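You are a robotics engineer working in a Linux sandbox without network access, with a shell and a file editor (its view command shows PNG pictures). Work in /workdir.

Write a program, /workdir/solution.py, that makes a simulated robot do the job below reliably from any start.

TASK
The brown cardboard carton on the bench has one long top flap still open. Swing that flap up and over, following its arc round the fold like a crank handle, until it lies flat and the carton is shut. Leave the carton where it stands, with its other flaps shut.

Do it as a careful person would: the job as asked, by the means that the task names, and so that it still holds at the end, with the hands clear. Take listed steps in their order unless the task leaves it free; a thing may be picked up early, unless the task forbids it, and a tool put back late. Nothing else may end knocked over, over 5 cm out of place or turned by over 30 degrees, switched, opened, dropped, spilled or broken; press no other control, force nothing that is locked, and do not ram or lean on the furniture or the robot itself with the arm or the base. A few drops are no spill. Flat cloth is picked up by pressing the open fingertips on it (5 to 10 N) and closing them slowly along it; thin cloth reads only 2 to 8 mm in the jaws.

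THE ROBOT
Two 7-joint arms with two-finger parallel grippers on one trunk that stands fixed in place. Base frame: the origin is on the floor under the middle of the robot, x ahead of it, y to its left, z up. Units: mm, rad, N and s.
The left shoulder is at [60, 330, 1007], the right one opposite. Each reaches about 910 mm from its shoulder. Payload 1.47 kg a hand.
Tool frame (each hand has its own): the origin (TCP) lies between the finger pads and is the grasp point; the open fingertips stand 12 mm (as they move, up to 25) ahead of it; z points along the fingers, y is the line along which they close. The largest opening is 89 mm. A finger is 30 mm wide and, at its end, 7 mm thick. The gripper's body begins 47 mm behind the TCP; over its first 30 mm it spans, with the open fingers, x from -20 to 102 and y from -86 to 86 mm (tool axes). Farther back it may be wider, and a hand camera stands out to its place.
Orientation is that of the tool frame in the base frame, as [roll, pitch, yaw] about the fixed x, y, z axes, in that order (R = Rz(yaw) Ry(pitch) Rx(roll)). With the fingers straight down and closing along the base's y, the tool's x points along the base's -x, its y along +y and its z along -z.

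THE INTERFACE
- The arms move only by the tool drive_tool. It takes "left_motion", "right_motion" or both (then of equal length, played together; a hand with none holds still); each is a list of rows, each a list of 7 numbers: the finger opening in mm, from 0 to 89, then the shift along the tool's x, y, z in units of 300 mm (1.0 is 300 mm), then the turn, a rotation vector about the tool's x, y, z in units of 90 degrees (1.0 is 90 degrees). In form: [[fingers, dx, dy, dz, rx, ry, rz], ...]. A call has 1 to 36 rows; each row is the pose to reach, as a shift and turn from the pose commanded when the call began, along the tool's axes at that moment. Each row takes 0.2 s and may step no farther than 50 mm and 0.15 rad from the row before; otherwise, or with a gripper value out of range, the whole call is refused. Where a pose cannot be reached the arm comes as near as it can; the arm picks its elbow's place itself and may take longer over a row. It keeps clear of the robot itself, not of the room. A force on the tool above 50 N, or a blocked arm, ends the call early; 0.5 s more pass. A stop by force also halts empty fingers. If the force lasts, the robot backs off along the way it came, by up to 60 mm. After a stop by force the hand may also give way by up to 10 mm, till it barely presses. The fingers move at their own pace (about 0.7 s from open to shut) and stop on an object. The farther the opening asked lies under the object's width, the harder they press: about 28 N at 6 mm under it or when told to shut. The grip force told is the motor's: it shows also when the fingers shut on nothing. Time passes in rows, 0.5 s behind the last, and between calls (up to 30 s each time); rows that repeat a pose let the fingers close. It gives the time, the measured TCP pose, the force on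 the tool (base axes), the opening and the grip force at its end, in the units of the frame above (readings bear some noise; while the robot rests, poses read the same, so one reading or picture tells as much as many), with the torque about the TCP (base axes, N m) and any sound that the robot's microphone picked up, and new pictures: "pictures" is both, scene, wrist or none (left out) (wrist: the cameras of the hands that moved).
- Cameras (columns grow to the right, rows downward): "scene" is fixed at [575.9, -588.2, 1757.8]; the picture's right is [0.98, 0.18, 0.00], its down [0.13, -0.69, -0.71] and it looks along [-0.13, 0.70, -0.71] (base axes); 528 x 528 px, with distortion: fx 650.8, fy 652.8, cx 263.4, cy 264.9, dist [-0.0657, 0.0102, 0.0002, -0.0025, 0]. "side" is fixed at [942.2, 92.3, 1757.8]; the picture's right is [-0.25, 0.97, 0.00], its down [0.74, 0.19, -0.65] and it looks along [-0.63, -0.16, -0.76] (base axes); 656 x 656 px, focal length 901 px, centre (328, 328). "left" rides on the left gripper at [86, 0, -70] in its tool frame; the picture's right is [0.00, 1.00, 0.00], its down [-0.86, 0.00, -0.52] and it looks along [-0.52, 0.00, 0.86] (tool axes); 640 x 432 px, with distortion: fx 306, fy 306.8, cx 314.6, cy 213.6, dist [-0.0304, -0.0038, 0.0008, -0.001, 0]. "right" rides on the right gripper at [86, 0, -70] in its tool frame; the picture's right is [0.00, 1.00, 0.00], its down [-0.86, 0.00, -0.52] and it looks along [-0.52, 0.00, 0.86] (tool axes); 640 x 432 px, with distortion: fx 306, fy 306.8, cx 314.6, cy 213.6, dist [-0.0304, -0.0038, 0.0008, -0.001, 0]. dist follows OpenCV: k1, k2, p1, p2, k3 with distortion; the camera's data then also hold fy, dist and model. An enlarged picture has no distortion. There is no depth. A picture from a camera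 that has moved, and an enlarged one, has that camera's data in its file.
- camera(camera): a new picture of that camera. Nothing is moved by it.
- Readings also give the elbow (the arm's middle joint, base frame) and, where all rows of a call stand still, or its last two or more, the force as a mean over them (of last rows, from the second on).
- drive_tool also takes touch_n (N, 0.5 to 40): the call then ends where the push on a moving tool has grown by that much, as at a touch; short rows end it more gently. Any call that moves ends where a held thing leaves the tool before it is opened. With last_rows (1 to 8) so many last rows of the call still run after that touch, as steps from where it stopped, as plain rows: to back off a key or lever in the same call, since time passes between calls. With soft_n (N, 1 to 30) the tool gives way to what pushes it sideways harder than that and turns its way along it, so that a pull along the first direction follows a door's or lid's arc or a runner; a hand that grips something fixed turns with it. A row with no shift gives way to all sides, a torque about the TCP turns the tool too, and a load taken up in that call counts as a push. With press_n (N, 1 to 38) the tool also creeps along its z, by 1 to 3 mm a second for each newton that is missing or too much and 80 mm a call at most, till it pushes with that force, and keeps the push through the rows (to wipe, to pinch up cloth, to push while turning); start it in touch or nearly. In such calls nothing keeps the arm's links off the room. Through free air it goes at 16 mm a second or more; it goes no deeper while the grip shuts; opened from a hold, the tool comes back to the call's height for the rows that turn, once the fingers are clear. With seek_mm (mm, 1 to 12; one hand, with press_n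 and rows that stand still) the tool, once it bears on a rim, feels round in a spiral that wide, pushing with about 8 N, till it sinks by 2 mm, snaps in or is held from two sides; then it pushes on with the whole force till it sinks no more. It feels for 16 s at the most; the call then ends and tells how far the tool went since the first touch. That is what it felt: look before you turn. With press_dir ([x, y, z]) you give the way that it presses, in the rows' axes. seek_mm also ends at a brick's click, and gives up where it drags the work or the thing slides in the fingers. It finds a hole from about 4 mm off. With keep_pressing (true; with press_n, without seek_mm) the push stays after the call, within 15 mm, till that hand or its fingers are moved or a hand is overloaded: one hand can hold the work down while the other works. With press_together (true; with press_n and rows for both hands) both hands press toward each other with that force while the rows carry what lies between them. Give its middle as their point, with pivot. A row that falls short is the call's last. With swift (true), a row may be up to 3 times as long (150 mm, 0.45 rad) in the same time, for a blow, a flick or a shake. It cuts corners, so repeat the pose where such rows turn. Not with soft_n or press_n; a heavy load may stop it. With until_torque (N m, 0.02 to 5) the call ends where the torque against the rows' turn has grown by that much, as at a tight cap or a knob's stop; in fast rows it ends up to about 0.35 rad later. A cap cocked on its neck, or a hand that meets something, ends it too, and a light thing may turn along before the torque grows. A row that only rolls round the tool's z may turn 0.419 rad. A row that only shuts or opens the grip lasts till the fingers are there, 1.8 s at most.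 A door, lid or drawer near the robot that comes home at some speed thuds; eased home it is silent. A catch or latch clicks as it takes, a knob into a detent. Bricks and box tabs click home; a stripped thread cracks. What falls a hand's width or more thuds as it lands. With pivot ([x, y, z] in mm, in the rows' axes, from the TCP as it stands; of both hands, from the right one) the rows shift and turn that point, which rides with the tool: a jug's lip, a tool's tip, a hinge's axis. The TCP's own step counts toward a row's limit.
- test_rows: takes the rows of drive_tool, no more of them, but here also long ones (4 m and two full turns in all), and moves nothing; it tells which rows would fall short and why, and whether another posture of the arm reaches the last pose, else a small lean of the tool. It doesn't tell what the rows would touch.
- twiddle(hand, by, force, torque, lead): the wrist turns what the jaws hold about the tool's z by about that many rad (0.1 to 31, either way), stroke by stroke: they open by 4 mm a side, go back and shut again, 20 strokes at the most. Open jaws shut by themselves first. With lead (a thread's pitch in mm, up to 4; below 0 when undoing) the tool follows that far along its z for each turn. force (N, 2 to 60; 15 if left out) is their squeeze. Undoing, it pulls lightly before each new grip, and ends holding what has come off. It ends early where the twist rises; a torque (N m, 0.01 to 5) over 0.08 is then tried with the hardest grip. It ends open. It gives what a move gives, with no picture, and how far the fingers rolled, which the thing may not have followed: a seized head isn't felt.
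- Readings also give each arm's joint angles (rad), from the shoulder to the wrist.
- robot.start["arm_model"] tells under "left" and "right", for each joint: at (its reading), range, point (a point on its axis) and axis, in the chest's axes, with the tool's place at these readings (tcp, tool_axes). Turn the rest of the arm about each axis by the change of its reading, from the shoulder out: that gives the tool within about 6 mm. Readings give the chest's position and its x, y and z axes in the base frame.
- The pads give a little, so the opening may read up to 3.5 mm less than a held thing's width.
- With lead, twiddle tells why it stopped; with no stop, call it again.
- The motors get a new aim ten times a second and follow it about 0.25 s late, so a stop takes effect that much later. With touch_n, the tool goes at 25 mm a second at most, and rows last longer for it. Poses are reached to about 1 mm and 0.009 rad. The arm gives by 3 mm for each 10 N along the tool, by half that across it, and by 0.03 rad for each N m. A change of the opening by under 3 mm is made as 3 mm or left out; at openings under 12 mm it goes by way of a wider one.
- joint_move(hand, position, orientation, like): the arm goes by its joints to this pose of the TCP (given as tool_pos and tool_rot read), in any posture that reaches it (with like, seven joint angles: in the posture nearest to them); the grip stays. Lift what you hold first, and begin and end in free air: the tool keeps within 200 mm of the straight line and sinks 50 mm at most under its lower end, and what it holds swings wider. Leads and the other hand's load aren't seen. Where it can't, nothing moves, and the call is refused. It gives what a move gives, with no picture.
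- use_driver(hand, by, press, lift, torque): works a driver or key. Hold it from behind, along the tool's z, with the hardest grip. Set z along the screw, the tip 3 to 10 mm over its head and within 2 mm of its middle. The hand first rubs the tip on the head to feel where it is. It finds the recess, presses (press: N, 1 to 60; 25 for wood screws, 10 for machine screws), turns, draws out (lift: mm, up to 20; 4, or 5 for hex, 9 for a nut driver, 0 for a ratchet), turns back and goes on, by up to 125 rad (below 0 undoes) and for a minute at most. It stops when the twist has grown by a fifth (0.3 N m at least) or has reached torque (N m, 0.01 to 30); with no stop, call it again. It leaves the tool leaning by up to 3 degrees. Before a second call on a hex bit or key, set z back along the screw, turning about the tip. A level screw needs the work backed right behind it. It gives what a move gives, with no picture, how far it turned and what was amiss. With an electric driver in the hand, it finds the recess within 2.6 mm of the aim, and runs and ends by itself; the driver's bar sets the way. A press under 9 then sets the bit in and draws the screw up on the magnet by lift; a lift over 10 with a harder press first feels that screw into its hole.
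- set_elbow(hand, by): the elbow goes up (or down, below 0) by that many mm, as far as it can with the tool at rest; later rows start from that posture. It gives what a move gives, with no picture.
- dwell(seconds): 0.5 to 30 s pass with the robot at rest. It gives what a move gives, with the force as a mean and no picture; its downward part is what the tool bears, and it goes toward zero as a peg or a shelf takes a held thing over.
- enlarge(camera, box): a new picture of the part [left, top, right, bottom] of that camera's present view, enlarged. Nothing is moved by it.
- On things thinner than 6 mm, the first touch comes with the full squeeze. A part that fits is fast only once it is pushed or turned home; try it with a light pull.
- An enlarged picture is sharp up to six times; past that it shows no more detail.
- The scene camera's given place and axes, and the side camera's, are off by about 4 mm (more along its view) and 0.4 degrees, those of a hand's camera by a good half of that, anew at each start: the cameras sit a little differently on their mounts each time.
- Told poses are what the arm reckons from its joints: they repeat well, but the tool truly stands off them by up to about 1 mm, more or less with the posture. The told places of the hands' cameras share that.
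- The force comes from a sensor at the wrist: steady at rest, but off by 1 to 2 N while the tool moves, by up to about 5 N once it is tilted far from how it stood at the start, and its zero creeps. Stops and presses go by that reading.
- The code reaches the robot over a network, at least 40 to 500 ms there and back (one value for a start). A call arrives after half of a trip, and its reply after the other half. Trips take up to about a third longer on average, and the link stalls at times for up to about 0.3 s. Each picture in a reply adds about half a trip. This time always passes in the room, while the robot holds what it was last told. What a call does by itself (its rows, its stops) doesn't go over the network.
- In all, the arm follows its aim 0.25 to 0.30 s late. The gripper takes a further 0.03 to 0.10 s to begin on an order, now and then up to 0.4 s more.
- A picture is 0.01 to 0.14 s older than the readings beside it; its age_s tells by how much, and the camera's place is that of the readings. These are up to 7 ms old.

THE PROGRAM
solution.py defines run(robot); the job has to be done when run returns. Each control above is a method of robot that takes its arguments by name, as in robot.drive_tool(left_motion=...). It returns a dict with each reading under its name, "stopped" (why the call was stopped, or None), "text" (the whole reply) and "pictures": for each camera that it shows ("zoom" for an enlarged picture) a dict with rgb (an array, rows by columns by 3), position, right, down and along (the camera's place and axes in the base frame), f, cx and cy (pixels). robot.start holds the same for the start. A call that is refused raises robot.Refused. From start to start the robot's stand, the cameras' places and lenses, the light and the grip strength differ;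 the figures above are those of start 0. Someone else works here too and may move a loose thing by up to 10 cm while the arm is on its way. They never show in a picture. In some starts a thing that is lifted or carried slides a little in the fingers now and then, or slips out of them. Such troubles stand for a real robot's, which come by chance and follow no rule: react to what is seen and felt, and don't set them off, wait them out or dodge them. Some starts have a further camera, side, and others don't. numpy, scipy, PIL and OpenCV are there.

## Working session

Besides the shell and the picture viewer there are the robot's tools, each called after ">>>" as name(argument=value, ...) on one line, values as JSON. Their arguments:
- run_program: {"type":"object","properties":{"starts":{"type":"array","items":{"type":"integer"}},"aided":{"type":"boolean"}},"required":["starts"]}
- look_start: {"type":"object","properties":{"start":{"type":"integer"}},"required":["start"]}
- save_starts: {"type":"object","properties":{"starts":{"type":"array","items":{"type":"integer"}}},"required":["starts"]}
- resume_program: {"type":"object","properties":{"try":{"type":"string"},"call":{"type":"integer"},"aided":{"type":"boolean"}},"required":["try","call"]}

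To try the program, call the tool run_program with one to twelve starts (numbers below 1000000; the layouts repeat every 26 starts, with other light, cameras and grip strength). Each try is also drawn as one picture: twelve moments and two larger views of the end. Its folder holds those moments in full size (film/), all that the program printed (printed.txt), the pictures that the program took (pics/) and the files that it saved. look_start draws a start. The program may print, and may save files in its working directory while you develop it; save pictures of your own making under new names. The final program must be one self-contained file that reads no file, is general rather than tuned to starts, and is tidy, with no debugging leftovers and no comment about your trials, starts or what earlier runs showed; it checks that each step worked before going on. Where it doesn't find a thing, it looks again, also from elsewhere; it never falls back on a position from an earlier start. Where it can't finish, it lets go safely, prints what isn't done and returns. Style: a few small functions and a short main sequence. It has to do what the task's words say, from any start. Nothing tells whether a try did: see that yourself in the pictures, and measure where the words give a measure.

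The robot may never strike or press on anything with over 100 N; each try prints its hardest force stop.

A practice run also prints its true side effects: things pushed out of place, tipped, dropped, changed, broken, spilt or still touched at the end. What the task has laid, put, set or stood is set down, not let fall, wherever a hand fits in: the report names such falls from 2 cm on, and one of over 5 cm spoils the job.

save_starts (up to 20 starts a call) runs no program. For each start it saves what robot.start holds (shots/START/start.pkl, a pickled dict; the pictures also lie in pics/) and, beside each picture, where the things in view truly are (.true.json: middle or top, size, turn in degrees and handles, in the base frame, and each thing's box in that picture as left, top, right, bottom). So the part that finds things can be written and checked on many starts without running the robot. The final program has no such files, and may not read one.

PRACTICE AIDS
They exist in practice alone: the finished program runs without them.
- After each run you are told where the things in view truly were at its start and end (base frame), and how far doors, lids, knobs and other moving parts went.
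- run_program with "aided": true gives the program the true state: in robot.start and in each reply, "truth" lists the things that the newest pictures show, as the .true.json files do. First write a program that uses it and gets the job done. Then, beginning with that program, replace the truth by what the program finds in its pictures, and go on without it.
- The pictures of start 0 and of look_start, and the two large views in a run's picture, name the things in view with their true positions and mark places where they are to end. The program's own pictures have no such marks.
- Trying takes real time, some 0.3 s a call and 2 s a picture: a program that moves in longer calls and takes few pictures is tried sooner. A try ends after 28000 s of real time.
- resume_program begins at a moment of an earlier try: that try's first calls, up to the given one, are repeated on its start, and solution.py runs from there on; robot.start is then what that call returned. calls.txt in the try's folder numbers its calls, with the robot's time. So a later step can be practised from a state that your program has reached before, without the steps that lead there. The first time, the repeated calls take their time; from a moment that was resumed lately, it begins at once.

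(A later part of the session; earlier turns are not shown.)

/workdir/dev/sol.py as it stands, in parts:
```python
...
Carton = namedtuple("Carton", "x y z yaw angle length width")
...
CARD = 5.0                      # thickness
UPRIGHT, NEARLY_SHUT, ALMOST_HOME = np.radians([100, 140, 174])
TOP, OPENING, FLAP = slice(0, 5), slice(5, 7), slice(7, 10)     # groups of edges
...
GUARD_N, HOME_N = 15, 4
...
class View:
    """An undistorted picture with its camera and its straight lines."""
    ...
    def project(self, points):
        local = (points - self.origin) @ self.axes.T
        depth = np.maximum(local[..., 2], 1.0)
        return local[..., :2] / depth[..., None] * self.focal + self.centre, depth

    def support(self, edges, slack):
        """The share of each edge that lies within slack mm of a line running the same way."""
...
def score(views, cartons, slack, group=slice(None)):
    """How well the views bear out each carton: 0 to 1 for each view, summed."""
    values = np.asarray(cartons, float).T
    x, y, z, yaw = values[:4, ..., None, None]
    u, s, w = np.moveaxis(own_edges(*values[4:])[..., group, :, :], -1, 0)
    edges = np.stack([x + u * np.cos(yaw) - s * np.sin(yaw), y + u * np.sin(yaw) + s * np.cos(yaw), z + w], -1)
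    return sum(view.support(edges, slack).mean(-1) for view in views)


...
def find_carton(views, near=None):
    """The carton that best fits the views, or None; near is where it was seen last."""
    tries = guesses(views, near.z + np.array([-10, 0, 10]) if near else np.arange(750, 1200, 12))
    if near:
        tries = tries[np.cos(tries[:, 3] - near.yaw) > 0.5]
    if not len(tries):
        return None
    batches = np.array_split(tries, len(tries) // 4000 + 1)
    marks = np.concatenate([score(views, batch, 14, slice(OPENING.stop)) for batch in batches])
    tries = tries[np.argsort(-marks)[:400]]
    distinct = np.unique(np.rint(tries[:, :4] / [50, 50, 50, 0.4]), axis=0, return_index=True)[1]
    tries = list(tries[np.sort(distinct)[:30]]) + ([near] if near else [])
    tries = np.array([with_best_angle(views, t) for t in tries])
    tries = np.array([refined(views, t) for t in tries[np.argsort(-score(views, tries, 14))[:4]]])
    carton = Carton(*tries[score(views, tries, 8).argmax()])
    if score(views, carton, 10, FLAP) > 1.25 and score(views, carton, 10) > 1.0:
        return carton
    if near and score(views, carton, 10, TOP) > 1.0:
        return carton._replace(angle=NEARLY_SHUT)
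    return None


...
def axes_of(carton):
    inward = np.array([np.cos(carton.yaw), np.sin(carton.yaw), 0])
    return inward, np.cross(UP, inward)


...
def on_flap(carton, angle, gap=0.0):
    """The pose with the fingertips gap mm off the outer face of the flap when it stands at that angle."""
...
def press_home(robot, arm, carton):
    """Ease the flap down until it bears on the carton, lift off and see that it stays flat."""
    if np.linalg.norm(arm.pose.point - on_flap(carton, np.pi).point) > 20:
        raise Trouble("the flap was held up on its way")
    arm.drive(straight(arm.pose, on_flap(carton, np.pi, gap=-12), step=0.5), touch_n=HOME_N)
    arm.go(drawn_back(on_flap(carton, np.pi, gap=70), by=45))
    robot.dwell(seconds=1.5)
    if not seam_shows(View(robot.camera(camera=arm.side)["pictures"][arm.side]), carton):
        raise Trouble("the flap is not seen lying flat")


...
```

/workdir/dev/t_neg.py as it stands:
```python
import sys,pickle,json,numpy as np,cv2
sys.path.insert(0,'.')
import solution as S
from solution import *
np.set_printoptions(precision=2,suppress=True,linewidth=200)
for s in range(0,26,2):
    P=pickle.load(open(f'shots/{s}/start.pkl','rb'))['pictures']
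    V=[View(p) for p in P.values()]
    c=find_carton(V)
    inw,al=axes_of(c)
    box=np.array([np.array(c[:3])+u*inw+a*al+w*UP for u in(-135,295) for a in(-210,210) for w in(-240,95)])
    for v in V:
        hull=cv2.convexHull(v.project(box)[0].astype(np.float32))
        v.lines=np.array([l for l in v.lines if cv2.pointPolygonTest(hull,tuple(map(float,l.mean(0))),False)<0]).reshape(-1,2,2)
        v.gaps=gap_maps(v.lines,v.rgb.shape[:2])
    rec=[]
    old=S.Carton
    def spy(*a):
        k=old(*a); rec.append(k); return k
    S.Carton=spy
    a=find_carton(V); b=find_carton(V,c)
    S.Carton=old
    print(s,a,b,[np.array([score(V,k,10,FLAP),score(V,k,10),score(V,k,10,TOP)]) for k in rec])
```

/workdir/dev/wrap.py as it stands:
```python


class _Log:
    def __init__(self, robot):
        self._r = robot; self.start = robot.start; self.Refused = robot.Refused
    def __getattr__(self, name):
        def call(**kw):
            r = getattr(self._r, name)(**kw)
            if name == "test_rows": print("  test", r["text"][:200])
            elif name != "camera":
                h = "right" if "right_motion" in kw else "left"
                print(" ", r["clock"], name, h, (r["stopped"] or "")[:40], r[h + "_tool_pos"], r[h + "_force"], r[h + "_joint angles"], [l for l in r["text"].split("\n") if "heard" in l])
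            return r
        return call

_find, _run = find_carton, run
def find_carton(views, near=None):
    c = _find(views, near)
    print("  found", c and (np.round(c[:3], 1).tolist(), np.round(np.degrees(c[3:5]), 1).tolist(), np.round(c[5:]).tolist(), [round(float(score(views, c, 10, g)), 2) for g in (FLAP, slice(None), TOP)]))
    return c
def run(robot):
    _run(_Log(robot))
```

>>> run_program(starts=[11,13,15,25])

```text
start 11: the program ran to its end; ended at 53 s after 27 calls; force stops 0; side effects: none; picture: runs/006_start11/film.png
truly, at the start (base frame, mm): empty carton front flap middle [571.0, 37.0, 1071.0], turned to 55.3 degrees (shut -90.0, open 60.0); empty carton right flap middle [623.0, -183.0, 1027.0], turned to -90.0 degrees (shut -90.0, open 60.0)
truly, at the end (base frame, mm): empty carton front flap middle [658.0, -50.0, 1032.0], turned to -90.0 degrees (shut -90.0, open 60.0); empty carton right flap middle [623.0, -183.0, 1028.0], turned to -90.0 degrees (shut -90.0, open 60.0); empty carton left flap middle [791.0, -15.0, 1028.0], turned to -90.0 degrees (shut -90.0, open 60.0)
truly, parts that move: empty carton front flap turns from -90 (shut) to 60 (open) degrees: 55.3 at the start, -90 to 55.3 on the way, -90 at the end; empty carton right flap turns from -90 (shut) to 60 (open) degrees: -90 at the start, -90 to -90 on the way, -90 at the end; empty carton left flap turns from -90 (shut) to 60 (open) degrees: -90 at the start, -90 to -90 on the way, -90 at the end; empty carton back flap turns from -90 (shut) to 60 (open) degrees: -90 at the start, -90 to -90 on the way, -90 at the end; left bench drawer slides from 0 (shut) to 380 (open) mm: 0 at the start, 0 to 0 on the way, 0 at the end
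  found ([614.7, -0.8, 1034.3], [-45.4, 33.3], [373.0, 275.0], [2.87, 2.4, 1.94])
  3.2 drive_tool right  [354.6, -189.0, 1266.6] [0.0, 0.2, -0.3] [1.136, -0.332, -0.466, 1.428, -0.162, 2.007, -2.515] []
  7.2 joint_move left  [474.6, 141.9, 1274.7] [-0.1, -0.1, -0.1] [0.819, -0.679, -0.363, 2.203, 0.169, 0.621, -0.471] []
  8.0 drive_tool left  [474.1, 141.2, 1273.7] [0.2, 0.3, 0.1] [0.82, -0.684, -0.365, 2.211, 0.175, 0.609, -0.475] []
  found ([613.9, -1.9, 1034.2], [-45.1, 34.2], [372.0, 275.0], [3.44, 3.1, 2.62])
  test every row is in reach
  16.2 drive_tool left  [468.9, 143.2, 1129.1] [-0.3, 0.3, 0.0] [0.808, -0.702, -0.405, 2.559, 0.188, 0.375, -0.552] []
  found ([613.9, -1.5, 1033.5], [-44.9, 34.6], [372.0, 275.0], [3.44, 2.75, 1.98])
  22.5 drive_tool left  [525.7, 87.0, 1069.4] [-0.3, -0.1, 0.0] [1.19, -0.398, -0.682, 2.47, 0.38, 0.11, -0.719] []
  24.2 drive_tool left  [535.4, 76.8, 1089.8] [-0.1, 0.2, -0.1] [1.162, -0.358, -0.648, 2.395, 0.363, 0.161, -0.679] []
  30.2 drive_tool left  [607.1, 5.1, 1149.9] [-0.1, 0.2, -0.1] [1.155, 0.012, -0.651, 1.888, 0.543, 0.447, -0.677] []
  found ([611.9, -0.5, 1033.8], [-45.0, 100.3], [373.0, 277.0], [2.2, 2.2, 2.21])
  38.6 drive_tool left  [670.2, -59.2, 1071.7] [-0.3, 0.0, 0.0] [1.018, 0.407, -0.545, 1.628, 0.942, 0.428, -0.918] []
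  45.2 drive_tool left stopped in row 30 (left hand): the force [671.3, -59.6, 1060.9] [0.3, 0.0, 1.0] [1.004, 0.417, -0.522, 1.637, 0.97, 0.407, -0.948] []
  46.9 drive_tool left  [647.3, -35.6, 1162.1] [-0.1, 0.1, -0.4] [1.082, 0.236, -0.632, 1.618, 0.681, 0.56, -0.702] []
  49.0 dwell left  [647.5, -35.5, 1161.9] [-0.1, 0.3, -0.3] [1.082, 0.237, -0.632, 1.618, 0.682, 0.56, -0.702] []
The carton is shut.
  50.9 drive_tool left  [604.9, 8.1, 1213.4] [-0.2, 0.2, 0.0] [1.145, -0.012, -0.658, 1.74, 0.407, 0.604, -0.539] []
  53.3 drive_tool left  [472.3, 139.8, 1274.1] [0.0, 0.3, -0.3] [0.944, -0.719, -0.438, 2.211, -0.005, 0.607, -0.33] []

start 13: the program ran to its end; ended at 62 s after 27 calls; force stops 0; side effects: none; picture: runs/006_start13/film.png
truly, at the start (base frame, mm): empty carton front flap middle [535.0, 73.0, 1071.0], turned to 55.3 degrees (shut -90.0, open 60.0); empty carton right flap middle [588.0, -148.0, 1027.0], turned to -90.0 degrees (shut -90.0, open 60.0); empty carton back flap middle [721.0, -113.0, 1032.0], turned to -90.0 degrees (shut -90.0, open 60.0)
truly, at the end (base frame, mm): empty carton front flap middle [623.0, -15.0, 1032.0], turned to -90.0 degrees (shut -90.0, open 60.0); empty carton right flap middle [588.0, -148.0, 1028.0], turned to -90.0 degrees (shut -90.0, open 60.0); empty carton left flap middle [756.0, 20.0, 1028.0], turned to -90.0 degrees (shut -90.0, open 60.0); empty carton back flap middle [721.0, -113.0, 1032.0], turned to -90.0 degrees (shut -90.0, open 60.0)
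truly, parts that move: empty carton front flap turns from -90 (shut) to 60 (open) degrees: 55.3 at the start, -90 to 55.3 on the way, -90 at the end; empty carton right flap turns from -90 (shut) to 60 (open) degrees: -90 at the start, -90 to -90 on the way, -90 at the end; empty carton back flap turns from -90 (shut) to 60 (open) degrees: -90 at the start, -90 to -90 on the way, -90 at the end; empty carton left flap turns from -90 (shut) to 60 (open) degrees: -90 at the start, -90 to -90 on the way, -90 at the end; left bench drawer slides from 0 (shut) to 380 (open) mm: 0 at the start, 0 to 0 on the way, 0 at the end
  found ([573.1, 31.0, 1031.5], [-44.5, 35.2], [374.0, 276.0], [2.73, 2.04, 1.42])
  3.5 drive_tool right  [355.5, -189.8, 1267.0] [-0.1, 0.1, 0.0] [1.047, -0.316, -0.414, 1.424, -0.136, 2.004, -2.55] []
  8.0 joint_move left  [430.2, 171.3, 1271.8] [-0.7, -0.9, 0.7] [0.424, -0.799, -0.127, 2.293, 0.473, 0.756, -0.679] []
  9.6 drive_tool left  [430.6, 171.0, 1271.4] [-0.7, -0.8, 0.4] [0.431, -0.798, -0.134, 2.293, 0.482, 0.756, -0.686] []
  found ([575.8, 31.7, 1032.7], [-44.8, 34.5], [374.0, 275.0], [3.21, 2.7, 2.24])
  test every row is in reach
  19.6 drive_tool left  [431.1, 176.1, 1128.3] [-1.2, -0.7, 0.4] [0.461, -0.833, -0.162, 2.635, 0.513, 0.548, -0.82] []
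  found ([575.5, 30.9, 1032.0], [-45.0, 34.6], [373.0, 275.0], [3.23, 2.37, 1.6])
  27.7 drive_tool left  [488.0, 119.5, 1069.3] [-0.5, -0.8, 0.7] [0.745, -0.499, -0.272, 2.58, 0.724, 0.213, -0.984] []
  29.6 drive_tool left  [497.0, 109.9, 1088.2] [-0.7, -0.8, 0.5] [0.686, -0.466, -0.216, 2.506, 0.663, 0.272, -0.904] []
  36.0 drive_tool left  [568.7, 38.5, 1148.4] [-0.8, -0.5, 0.3] [0.611, -0.159, -0.115, 2.077, 0.532, 0.419, -0.691] []
  found ([573.4, 32.2, 1031.4], [-44.4, 100.5], [375.0, 277.0], [2.23, 2.08, 2.15])
  46.0 drive_tool left  [632.8, -25.0, 1071.2] [-0.4, -0.7, 0.6] [0.604, 0.188, -0.044, 1.881, 0.702, 0.267, -0.824] []
  52.7 drive_tool left stopped in row 29 (left hand): the force [634.1, -25.0, 1060.5] [-0.4, -0.8, 1.7] [0.595, 0.204, -0.031, 1.885, 0.726, 0.258, -0.848] []
  54.6 drive_tool left  [608.9, -1.7, 1160.4] [-0.7, -0.6, 0.4] [0.606, 0.021, -0.093, 1.848, 0.471, 0.464, -0.604] []
  57.0 dwell left  [609.0, -2.0, 1160.2] [-0.7, -0.7, 0.5] [0.606, 0.023, -0.093, 1.848, 0.473, 0.464, -0.604] []
The carton is shut.
  59.4 drive_tool left  [565.4, 41.4, 1211.3] [-0.7, -0.5, 0.5] [0.576, -0.182, -0.101, 1.927, 0.403, 0.592, -0.557] []
  62.0 drive_tool left  [434.4, 172.8, 1272.3] [-0.8, -0.8, 0.6] [0.503, -0.799, -0.18, 2.295, 0.412, 0.726, -0.642] []

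start 15: the program ran to its end; ended at 55 s after 27 calls; force stops 0; side effects: none; picture: runs/006_start15/film.png
truly, at the start (base frame, mm): empty carton front flap middle [535.0, 2.0, 1071.0], turned to 55.3 degrees (shut -90.0, open 60.0); empty carton right flap middle [588.0, -218.0, 1027.0], turned to -90.0 degrees (shut -90.0, open 60.0); empty carton back flap middle [721.0, -183.0, 1032.0], turned to -90.0 degrees (shut -90.0, open 60.0)
truly, at the end (base frame, mm): empty carton front flap middle [623.0, -86.0, 1032.0], turned to -90.0 degrees (shut -90.0, open 60.0); empty carton right flap middle [588.0, -218.0, 1028.0], turned to -90.0 degrees (shut -90.0, open 60.0); empty carton left flap middle [756.0, -51.0, 1028.0], turned to -90.0 degrees (shut -90.0, open 60.0); empty carton back flap middle [721.0, -183.0, 1032.0], turned to -90.0 degrees (shut -90.0, open 60.0)
truly, parts that move: empty carton front flap turns from -90 (shut) to 60 (open) degrees: 55.3 at the start, -90 to 55.3 on the way, -90 at the end; empty carton right flap turns from -90 (shut) to 60 (open) degrees: -90 at the start, -90 to -90 on the way, -90 at the end; empty carton back flap turns from -90 (shut) to 60 (open) degrees: -90 at the start, -90 to -90 on the way, -90 at the end; empty carton left flap turns from -90 (shut) to 60 (open) degrees: -90 at the start, -90 to -90 on the way, -90 at the end; left bench drawer slides from 0 (shut) to 380 (open) mm: 0 at the start, 0 to 0 on the way, 0 at the end
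  found ([572.9, -43.4, 1037.3], [-44.6, 34.1], [370.0, 274.0], [2.77, 2.35, 1.94])
  6.1 joint_move left  [430.3, 96.7, 1277.2] [-0.2, -1.4, -1.0] [0.709, -0.719, -0.152, 2.267, 0.182, 0.59, -0.337] []
  7.5 drive_tool left  [430.4, 97.6, 1277.1] [-0.4, -1.2, -0.8] [0.712, -0.717, -0.159, 2.26, 0.187, 0.604, -0.339] []
  found ([573.5, -42.0, 1038.3], [-44.4, 34.7], [371.0, 273.0], [3.3, 2.88, 2.56])
  test every row is in reach
  15.5 drive_tool left  [428.6, 99.8, 1135.6] [-0.4, -1.5, -0.7] [0.726, -0.735, -0.188, 2.601, 0.208, 0.379, -0.412] []
  found ([573.1, -42.8, 1038.8], [-44.7, 34.2], [371.0, 273.0], [3.39, 2.61, 1.94])
  21.8 drive_tool left  [484.4, 46.3, 1074.4] [-0.3, -1.3, -0.6] [0.951, -0.389, -0.333, 2.529, 0.333, 0.084, -0.51] []
  23.5 drive_tool left  [494.3, 34.5, 1094.7] [-0.6, -0.7, -1.0] [0.92, -0.356, -0.298, 2.447, 0.312, 0.14, -0.471] []
  29.6 drive_tool left  [565.7, -35.2, 1154.0] [-0.6, -1.2, -0.7] [0.892, -0.047, -0.272, 1.965, 0.325, 0.368, -0.422] []
  found ([573.1, -40.3, 1039.1], [-45.1, 100.2], [372.0, 273.0], [2.68, 2.36, 2.26])
  37.9 drive_tool left  [631.5, -97.7, 1075.9] [-0.4, -1.2, -0.9] [0.812, 0.316, -0.18, 1.723, 0.513, 0.278, -0.541] []
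  45.7 drive_tool left  [631.8, -99.5, 1060.6] [-0.7, -1.2, 2.7] [0.784, 0.332, -0.136, 1.745, 0.565, 0.225, -0.593] ['heard: thud']
  47.2 drive_tool left stopped in row 4 (left hand): the force  [631.8, -99.6, 1060.7] [0.1, -1.7, 0.2] [0.773, 0.33, -0.124, 1.744, 0.571, 0.227, -0.613] []
  48.8 drive_tool left  [609.0, -75.9, 1166.1] [-0.4, -1.5, -0.7] [0.838, 0.157, -0.234, 1.686, 0.337, 0.464, -0.386] []
  50.9 dwell left  [609.0, -75.9, 1166.0] [-0.3, -1.3, -0.9] [0.838, 0.157, -0.232, 1.686, 0.339, 0.463, -0.387] []
The carton is shut.
  52.8 drive_tool left  [565.2, -33.0, 1218.2] [-0.2, -1.3, -0.6] [0.84, -0.058, -0.237, 1.789, 0.227, 0.562, -0.316] []
  55.1 drive_tool left  [430.7, 97.4, 1278.0] [-0.5, -1.8, -1.1] [0.773, -0.726, -0.199, 2.264, 0.103, 0.592, -0.269] []

start 25: the program ran to its end; ended at 53 s after 27 calls; force stops 0; side effects: none; picture: runs/006_start25/film.png
truly, at the start (base frame, mm): empty carton front flap middle [571.0, 37.0, 1071.0], turned to 55.3 degrees (shut -90.0, open 60.0); empty carton right flap middle [623.0, -183.0, 1027.0], turned to -90.0 degrees (shut -90.0, open 60.0)
truly, at the end (base frame, mm): empty carton front flap middle [658.0, -50.0, 1032.0], turned to -90.0 degrees (shut -90.0, open 60.0); empty carton right flap middle [623.0, -183.0, 1028.0], turned to -90.0 degrees (shut -90.0, open 60.0); empty carton left flap middle [791.0, -15.0, 1028.0], turned to -90.0 degrees (shut -90.0, open 60.0)
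truly, parts that move: empty carton front flap turns from -90 (shut) to 60 (open) degrees: 55.3 at the start, -90 to 55.3 on the way, -90 at the end; empty carton right flap turns from -90 (shut) to 60 (open) degrees: -90 at the start, -90 to -90 on the way, -90 at the end; empty carton left flap turns from -90 (shut) to 60 (open) degrees: -90 at the start, -90 to -90 on the way, -90 at the end; empty carton back flap turns from -90 (shut) to 60 (open) degrees: -90 at the start, -90 to -90 on the way, -90 at the end; left bench drawer slides from 0 (shut) to 380 (open) mm: 0 at the start, 0 to 0 on the way, 0 at the end
  found ([608.0, -5.4, 1034.1], [-45.3, 34.7], [370.0, 274.0], [2.58, 2.39, 1.92])
  3.8 drive_tool right  [301.9, -189.8, 1266.2] [0.1, 0.1, -0.2] [0.677, -0.424, -0.089, 1.546, -0.04, 2.019, -2.564] []
  6.8 joint_move left  [467.2, 137.3, 1274.4] [0.1, 0.0, -0.3] [0.824, -0.7, -0.351, 2.224, 0.148, 0.611, -0.435] []
  7.7 drive_tool left  [467.3, 136.5, 1274.3] [0.0, 0.2, -0.5] [0.82, -0.695, -0.347, 2.22, 0.143, 0.613, -0.436] []
  found ([607.3, -4.5, 1032.1], [-45.0, 34.6], [372.0, 276.0], [2.71, 2.62, 2.13])
  test every row is in reach
  16.1 drive_tool left  [462.9, 139.2, 1128.1] [0.0, 0.1, -0.2] [0.808, -0.712, -0.391, 2.571, 0.157, 0.377, -0.513] []
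  found ([606.8, -4.6, 1031.5], [-44.9, 35.2], [373.0, 276.0], [2.68, 2.25, 1.52])
  22.5 drive_tool left  [519.2, 84.2, 1068.0] [0.2, 0.2, -0.2] [1.164, -0.405, -0.653, 2.489, 0.333, 0.105, -0.665] []
  24.1 drive_tool left  [528.7, 72.6, 1088.0] [0.2, 0.1, -0.4] [1.148, -0.368, -0.625, 2.41, 0.325, 0.157, -0.628] []
  30.2 drive_tool left  [600.3, 3.3, 1147.5] [-0.1, 0.6, -0.2] [1.148, -0.007, -0.63, 1.913, 0.497, 0.433, -0.637] []
  found ([606.4, -2.9, 1032.4], [-45.0, 99.2], [372.0, 276.0], [2.19, 2.03, 1.93])
  38.6 drive_tool left  [664.6, -61.6, 1069.6] [0.1, 0.0, -0.1] [1.018, 0.389, -0.52, 1.656, 0.92, 0.393, -0.892] []
  45.0 drive_tool left stopped in row 29 (left hand): the force [665.5, -61.7, 1060.4] [0.2, 0.2, 0.3] [0.993, 0.396, -0.487, 1.662, 0.96, 0.375, -0.944] []
  46.6 drive_tool left  [641.3, -38.7, 1159.2] [-0.1, -0.3, -0.5] [1.082, 0.222, -0.611, 1.637, 0.641, 0.545, -0.668] []
  48.8 dwell left  [641.6, -38.7, 1159.4] [0.1, 0.0, -0.5] [1.08, 0.222, -0.611, 1.637, 0.642, 0.545, -0.668] []
The carton is shut.
  50.7 drive_tool left  [598.2, 4.5, 1211.3] [-0.3, -0.1, -0.7] [1.138, -0.03, -0.63, 1.763, 0.368, 0.59, -0.504] []
  53.0 drive_tool left  [465.0, 136.1, 1271.9] [0.0, -0.1, -0.4] [0.932, -0.737, -0.415, 2.239, -0.016, 0.593, -0.305] []
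```

View /workdir/runs/006_start15/film.png

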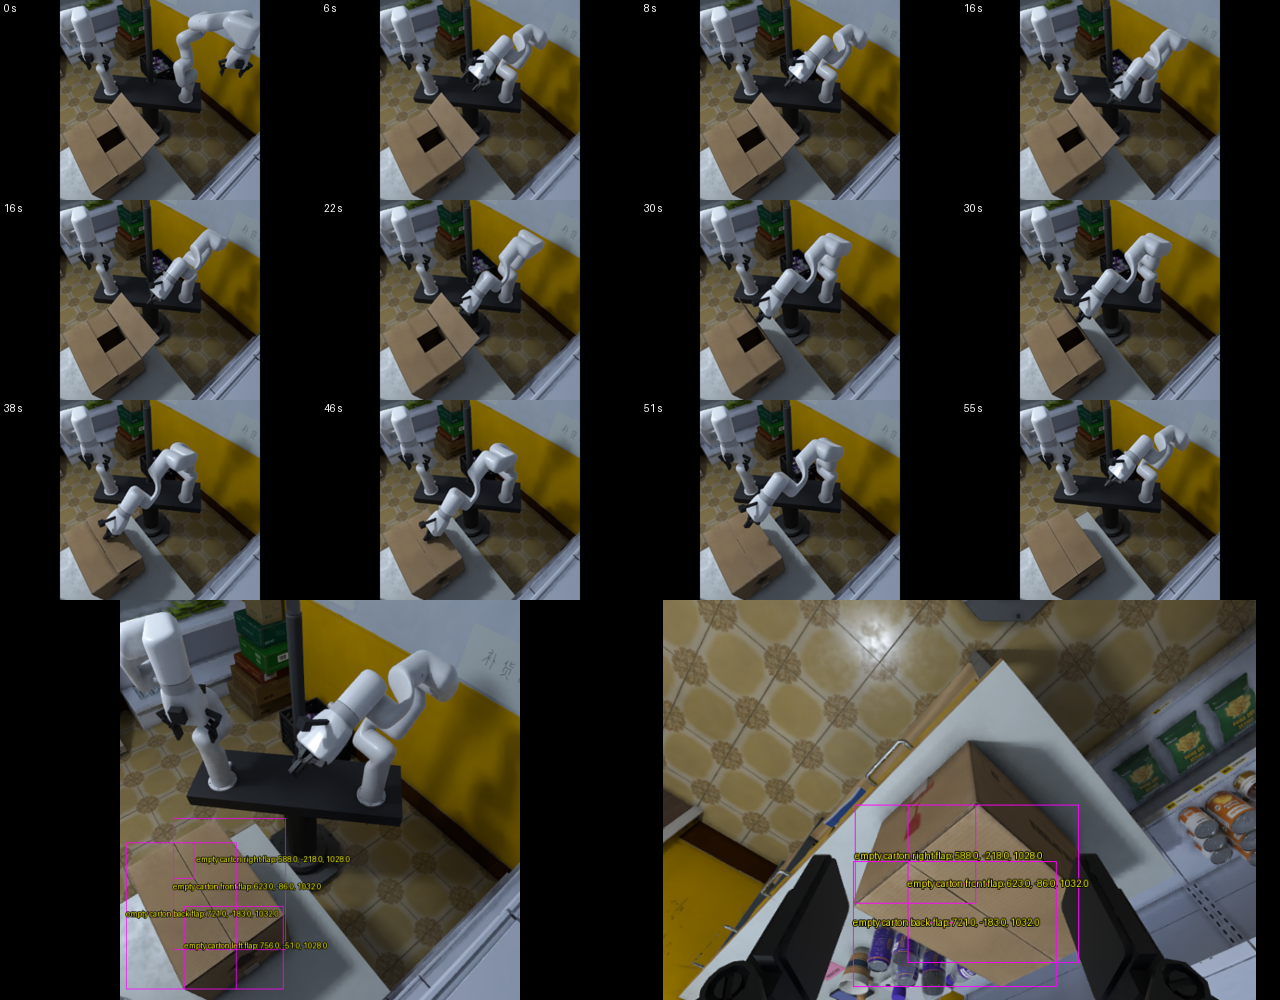

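```bash
cd /workdir; ls runs/006_start15/pics | grep left.png | tr '\n' ' '; python3 - <<'E'
import cv2,numpy as np,glob
ims=[cv2.imread(sorted(glob.glob(f'runs/006_start{s}/pics/*_left.png'))[-1]) for s in (11,13,15,25)]
cv2.imwrite('pics/m4.png',np.vstack([np.hstack(ims[:2]),np.hstack(ims[2:])]))
E
```

```text
000_left.png 006_left.png 013_left.png 022_left.png 032_left.png 
```

View /workdir/pics/m4.png

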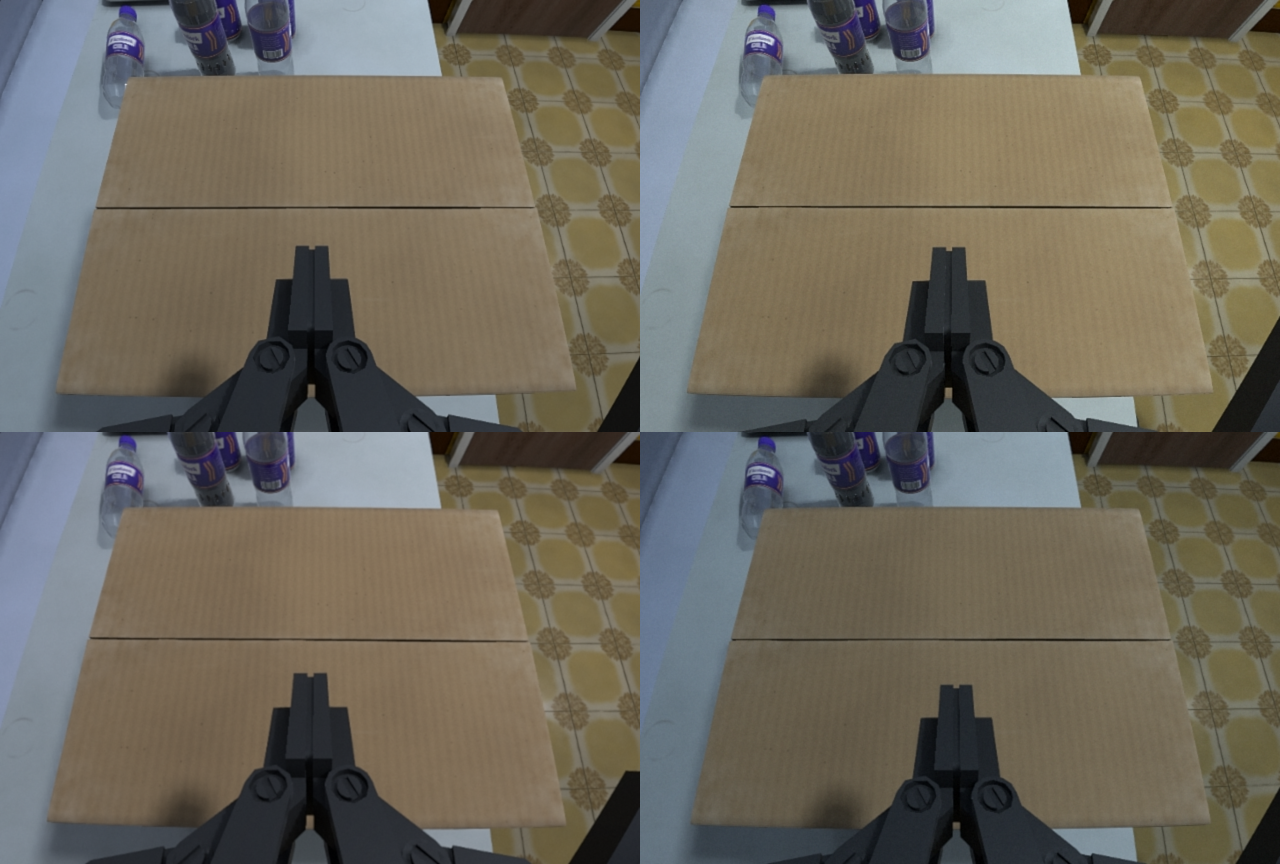

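```bash
cd /workdir; python3 - <<'E'
s=open('dev/sol.py').read()
def rep(a,b):
    global s
    assert s.count(a)==1,a
    s=s.replace(a,b)
rep('"""How well the views bear out each carton: 0 to 1 for each view, summed."""','"""How well the views bear out each carton, from 0 to 1."""')
rep('return sum(view.support(edges, slack).mean(-1) for view in views)','return np.mean([view.support(edges, slack).mean(-1) for view in views], axis=0)')
rep('FLAP) > 1.25 and score(views, carton, 10) > 1.0','FLAP) > 0.4 and score(views, carton, 10) > 0.36')
rep('TOP) > 1.0','TOP) > 0.3')
rep('[100, 140, 174]','[100, 140, 171]')
rep('on_flap(carton, np.pi).point) > 20','on_flap(carton, np.pi).point) > 25')
rep('gap=-12','gap=-20')
open('dev/sol.py','w').write(s)
open('solution.py','w').write(s)
E
python3 dev/t_neg.py; sed -i 's/V=\[View(p) for p in P.values()\]/V=[View(p) for k,p in P.items() if k!="side"]/; s/range(0,26,2)/range(26)/' dev/t_neg.py; python3 dev/t_neg.py
python3 - <<'E'
import sys,glob,json,cv2,numpy as np,re
sys.path.insert(0,'/workdir')
import os; os.chdir('/workdir')
from solution import *
for s in (11,13,15,25):
    f=sorted(glob.glob(f'runs/006_start{s}/pics/*_left.png'))[-1]
    p=json.load(open(f[:-3]+'json')); p['rgb']=cv2.imread(f)[:,:,::-1]
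    l=[l for l in open(f'runs/006_start{s}/printed.txt') if 'found' in l][1]
    a,b,c,_=eval(l.split('found')[1]); carton=Carton(*a,*np.radians(b),*c)
    view=View(p)
    inward, along = axes_of(carton)
    across = carton.width / 2 + np.arange(-24, 24.1, 0.5)
    lengthwise = np.linspace(-0.4, 0.4, 200) * carton.length
    points = np.array(carton[:3]) + across[:, None] * inward + lengthwise[:, None, None] * along
    pixels = view.project(points)[0].astype(np.float32)
    strips = cv2.remap(view.rgb.mean(2), pixels, None, cv2.INTER_LINEAR).reshape(20, 10, -1).mean(1)
    beside = np.minimum(strips[:, :-24], strips[:, 24:])
    darker = 1 - (strips[:, 12:-12] + 1) / (beside + 1)
    print(s,darker.max(1).round(2),across[12:-12][darker.argmax(1)][[0,10,19]]-carton.width/2)
E
```

```text
0 None None [array([0.25, 0.24, 0.2 ]), array([0.2 , 0.22, 0.15])]
2 None None [array([0.35, 0.23, 0.12]), array([0.24, 0.19, 0.12])]
4 None None [array([0.23, 0.24, 0.16]), array([0.34, 0.23, 0.15])]
6 None None [array([0.36, 0.25, 0.14]), array([0.36, 0.21, 0.1 ])]
8 None None [array([0.23, 0.23, 0.14]), array([0.23, 0.22, 0.16])]
10 None None [array([0.25, 0.21, 0.15]), array([0.2 , 0.19, 0.13])]
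12 None None [array([0.26, 0.24, 0.21]), array([0.25, 0.2 , 0.12])]
14 None None [array([0.24, 0.22, 0.2 ]), array([0.28, 0.23, 0.19])]
16 None None [array([0.16, 0.21, 0.14]), array([0.2 , 0.19, 0.2 ])]
18 None None [array([0.23, 0.22, 0.2 ]), array([0.22, 0.2 , 0.14])]
20 None None [array([0.34, 0.26, 0.22]), array([0.29, 0.23, 0.1 ])]
22 None None [array([0.27, 0.21, 0.12]), array([0.24, 0.18, 0.17])]
24 None None [array([0.24, 0.22, 0.18]), array([0.24, 0.19, 0.13])]
0 None None [array([0.31, 0.3 , 0.23]), array([0.26, 0.28, 0.19])]
1 None None [array([0.21, 0.26, 0.25]), array([0.37, 0.26, 0.13])]
2 None None [array([0.3 , 0.26, 0.15]), array([0.39, 0.27, 0.13])]
3 None None [array([0.39, 0.29, 0.34]), array([0.38, 0.29, 0.23])]
4 None None [array([0.33, 0.29, 0.21]), array([0.47, 0.26, 0.19])]
5 None None [array([0.35, 0.27, 0.22]), array([0.34, 0.25, 0.14])]
6 None None [array([0.32, 0.27, 0.25]), array([0.17, 0.23, 0.14])]
7 None None [array([0.37, 0.28, 0.21]), array([0.37, 0.27, 0.13])]
8 None None [array([0.27, 0.28, 0.2 ]), array([0.25, 0.26, 0.15])]
9 None None [array([0.33, 0.27, 0.16]), array([0.36, 0.19, 0.09])]
10 None None [array([0.26, 0.26, 0.2 ]), array([0.26, 0.22, 0.15])]
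11 None None [array([0.23, 0.25, 0.27]), array([0.22, 0.22, 0.23])]
12 None None [array([0.25, 0.27, 0.23]), array([0.29, 0.25, 0.13])]
13 None None [array([0.41, 0.3 , 0.29]), array([0.26, 0.2 , 0.2 ])]
14 None None [array([0.24, 0.29, 0.29]), array([0.31, 0.27, 0.23])]
15 None None [array([0.36, 0.28, 0.24]), array([0.39, 0.22, 0.2 ])]
16 None None [array([0.4 , 0.29, 0.27]), array([0.19, 0.22, 0.14])]
17 None None [array([0.38, 0.29, 0.3 ]), array([0.24, 0.23, 0.19])]
18 None None [array([0.41, 0.3 , 0.21]), array([0.33, 0.29, 0.18])]
19 None None [array([0.28, 0.31, 0.37]), array([0.32, 0.27, 0.22])]
20 None None [array([0.34, 0.31, 0.32]), array([0.29, 0.27, 0.19])]
21 None None [array([0.4 , 0.35, 0.34]), array([0.23, 0.19, 0.16])]
22 None None [array([0.34, 0.26, 0.17]), array([0.27, 0.22, 0.2 ])]
23 None None [array([0.39, 0.32, 0.27]), array([0.19, 0.19, 0.12])]
24 None None [array([0.4 , 0.27, 0.18]), array([0.27, 0.24, 0.18])]
25 None None [array([0.26, 0.28, 0.35]), array([0.18, 0.23, 0.17])]
11 [0.46 0.64 0.68 0.71 0.72 0.71 0.65 0.66 0.62 0.51 0.49 0.51 0.58 0.58
 0.56 0.54 0.54 0.54 0.64 0.63] [-1.5 -1.5 -2. ]
13 [0.57 0.6  0.66 0.69 0.74 0.73 0.71 0.72 0.63 0.63 0.63 0.59 0.58 0.57
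 0.58 0.56 0.56 0.52 0.55 0.47] [-2. -2. -1.]
15 [0.47 0.51 0.56 0.64 0.68 0.68 0.57 0.55 0.53 0.53 0.46 0.4  0.53 0.51
 0.52 0.48 0.5  0.45 0.38 0.5 ] [-1.5  0.   0.5]
25 [0.57 0.63 0.62 0.71 0.71 0.69 0.68 0.65 0.57 0.54 0.45 0.38 0.38 0.38
 0.41 0.5  0.56 0.56 0.55 0.63] [-1.5 -2.  -2. ]
```

```bash
cd /workdir; cat > dev/fault.py <<'E'

_find2 = find_carton
_CASES = {281.6: "miss1", 285.9: "moved_early", 300.6: "toward_descent", 282.1: "away_late", 303.4: "ajar", 298.7: "toward_late", 280.0: "miss2", 298.0: "never"}
_st = {"n": 0}
def find_carton(views, near=None):
    c = _find2(views, near)
    _st["n"] += 1
    n, case = _st["n"], _st["case"]
    def off(u, s=0):
        i, a = axes_of(c); p = np.array(c[:3]) + u * i + s * a
        return c._replace(x=p[0], y=p[1])
    if case == "miss1" and n == 1 or case == "miss2" and n <= 2 or case == "never" and n > 1: return None
    if case == "moved_early" and n == 1: return off(60, 80)
    if case == "toward_descent" and n <= 2: return off(90)
    if case == "away_late" and n <= 3: return off(-80, 40)
    if case == "toward_late" and n <= 3: return off(50, -40)
    return c

class _Fault(_Log):
    def drive_tool(self, **kw):
        if _st["case"] == "ajar" and kw.get("touch_n") == HOME_N and _st["n"] <= 4:
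            return self._r.dwell(seconds=0.5)
        return _Log.__getattr__(self, "drive_tool")(**kw)

def run(robot):
    _st["case"] = _CASES[robot.start["left_tool_pos"][0]]
    print("CASE", _st["case"])
    r = _Fault(robot)
    r.start = dict(r.start, pictures={k: v for k, v in r.start["pictures"].items() if k != "side"})
    _run(r)
E
cat dev/sol.py dev/wrap.py dev/fault.py > solution.py
```

```text
(no output)
```

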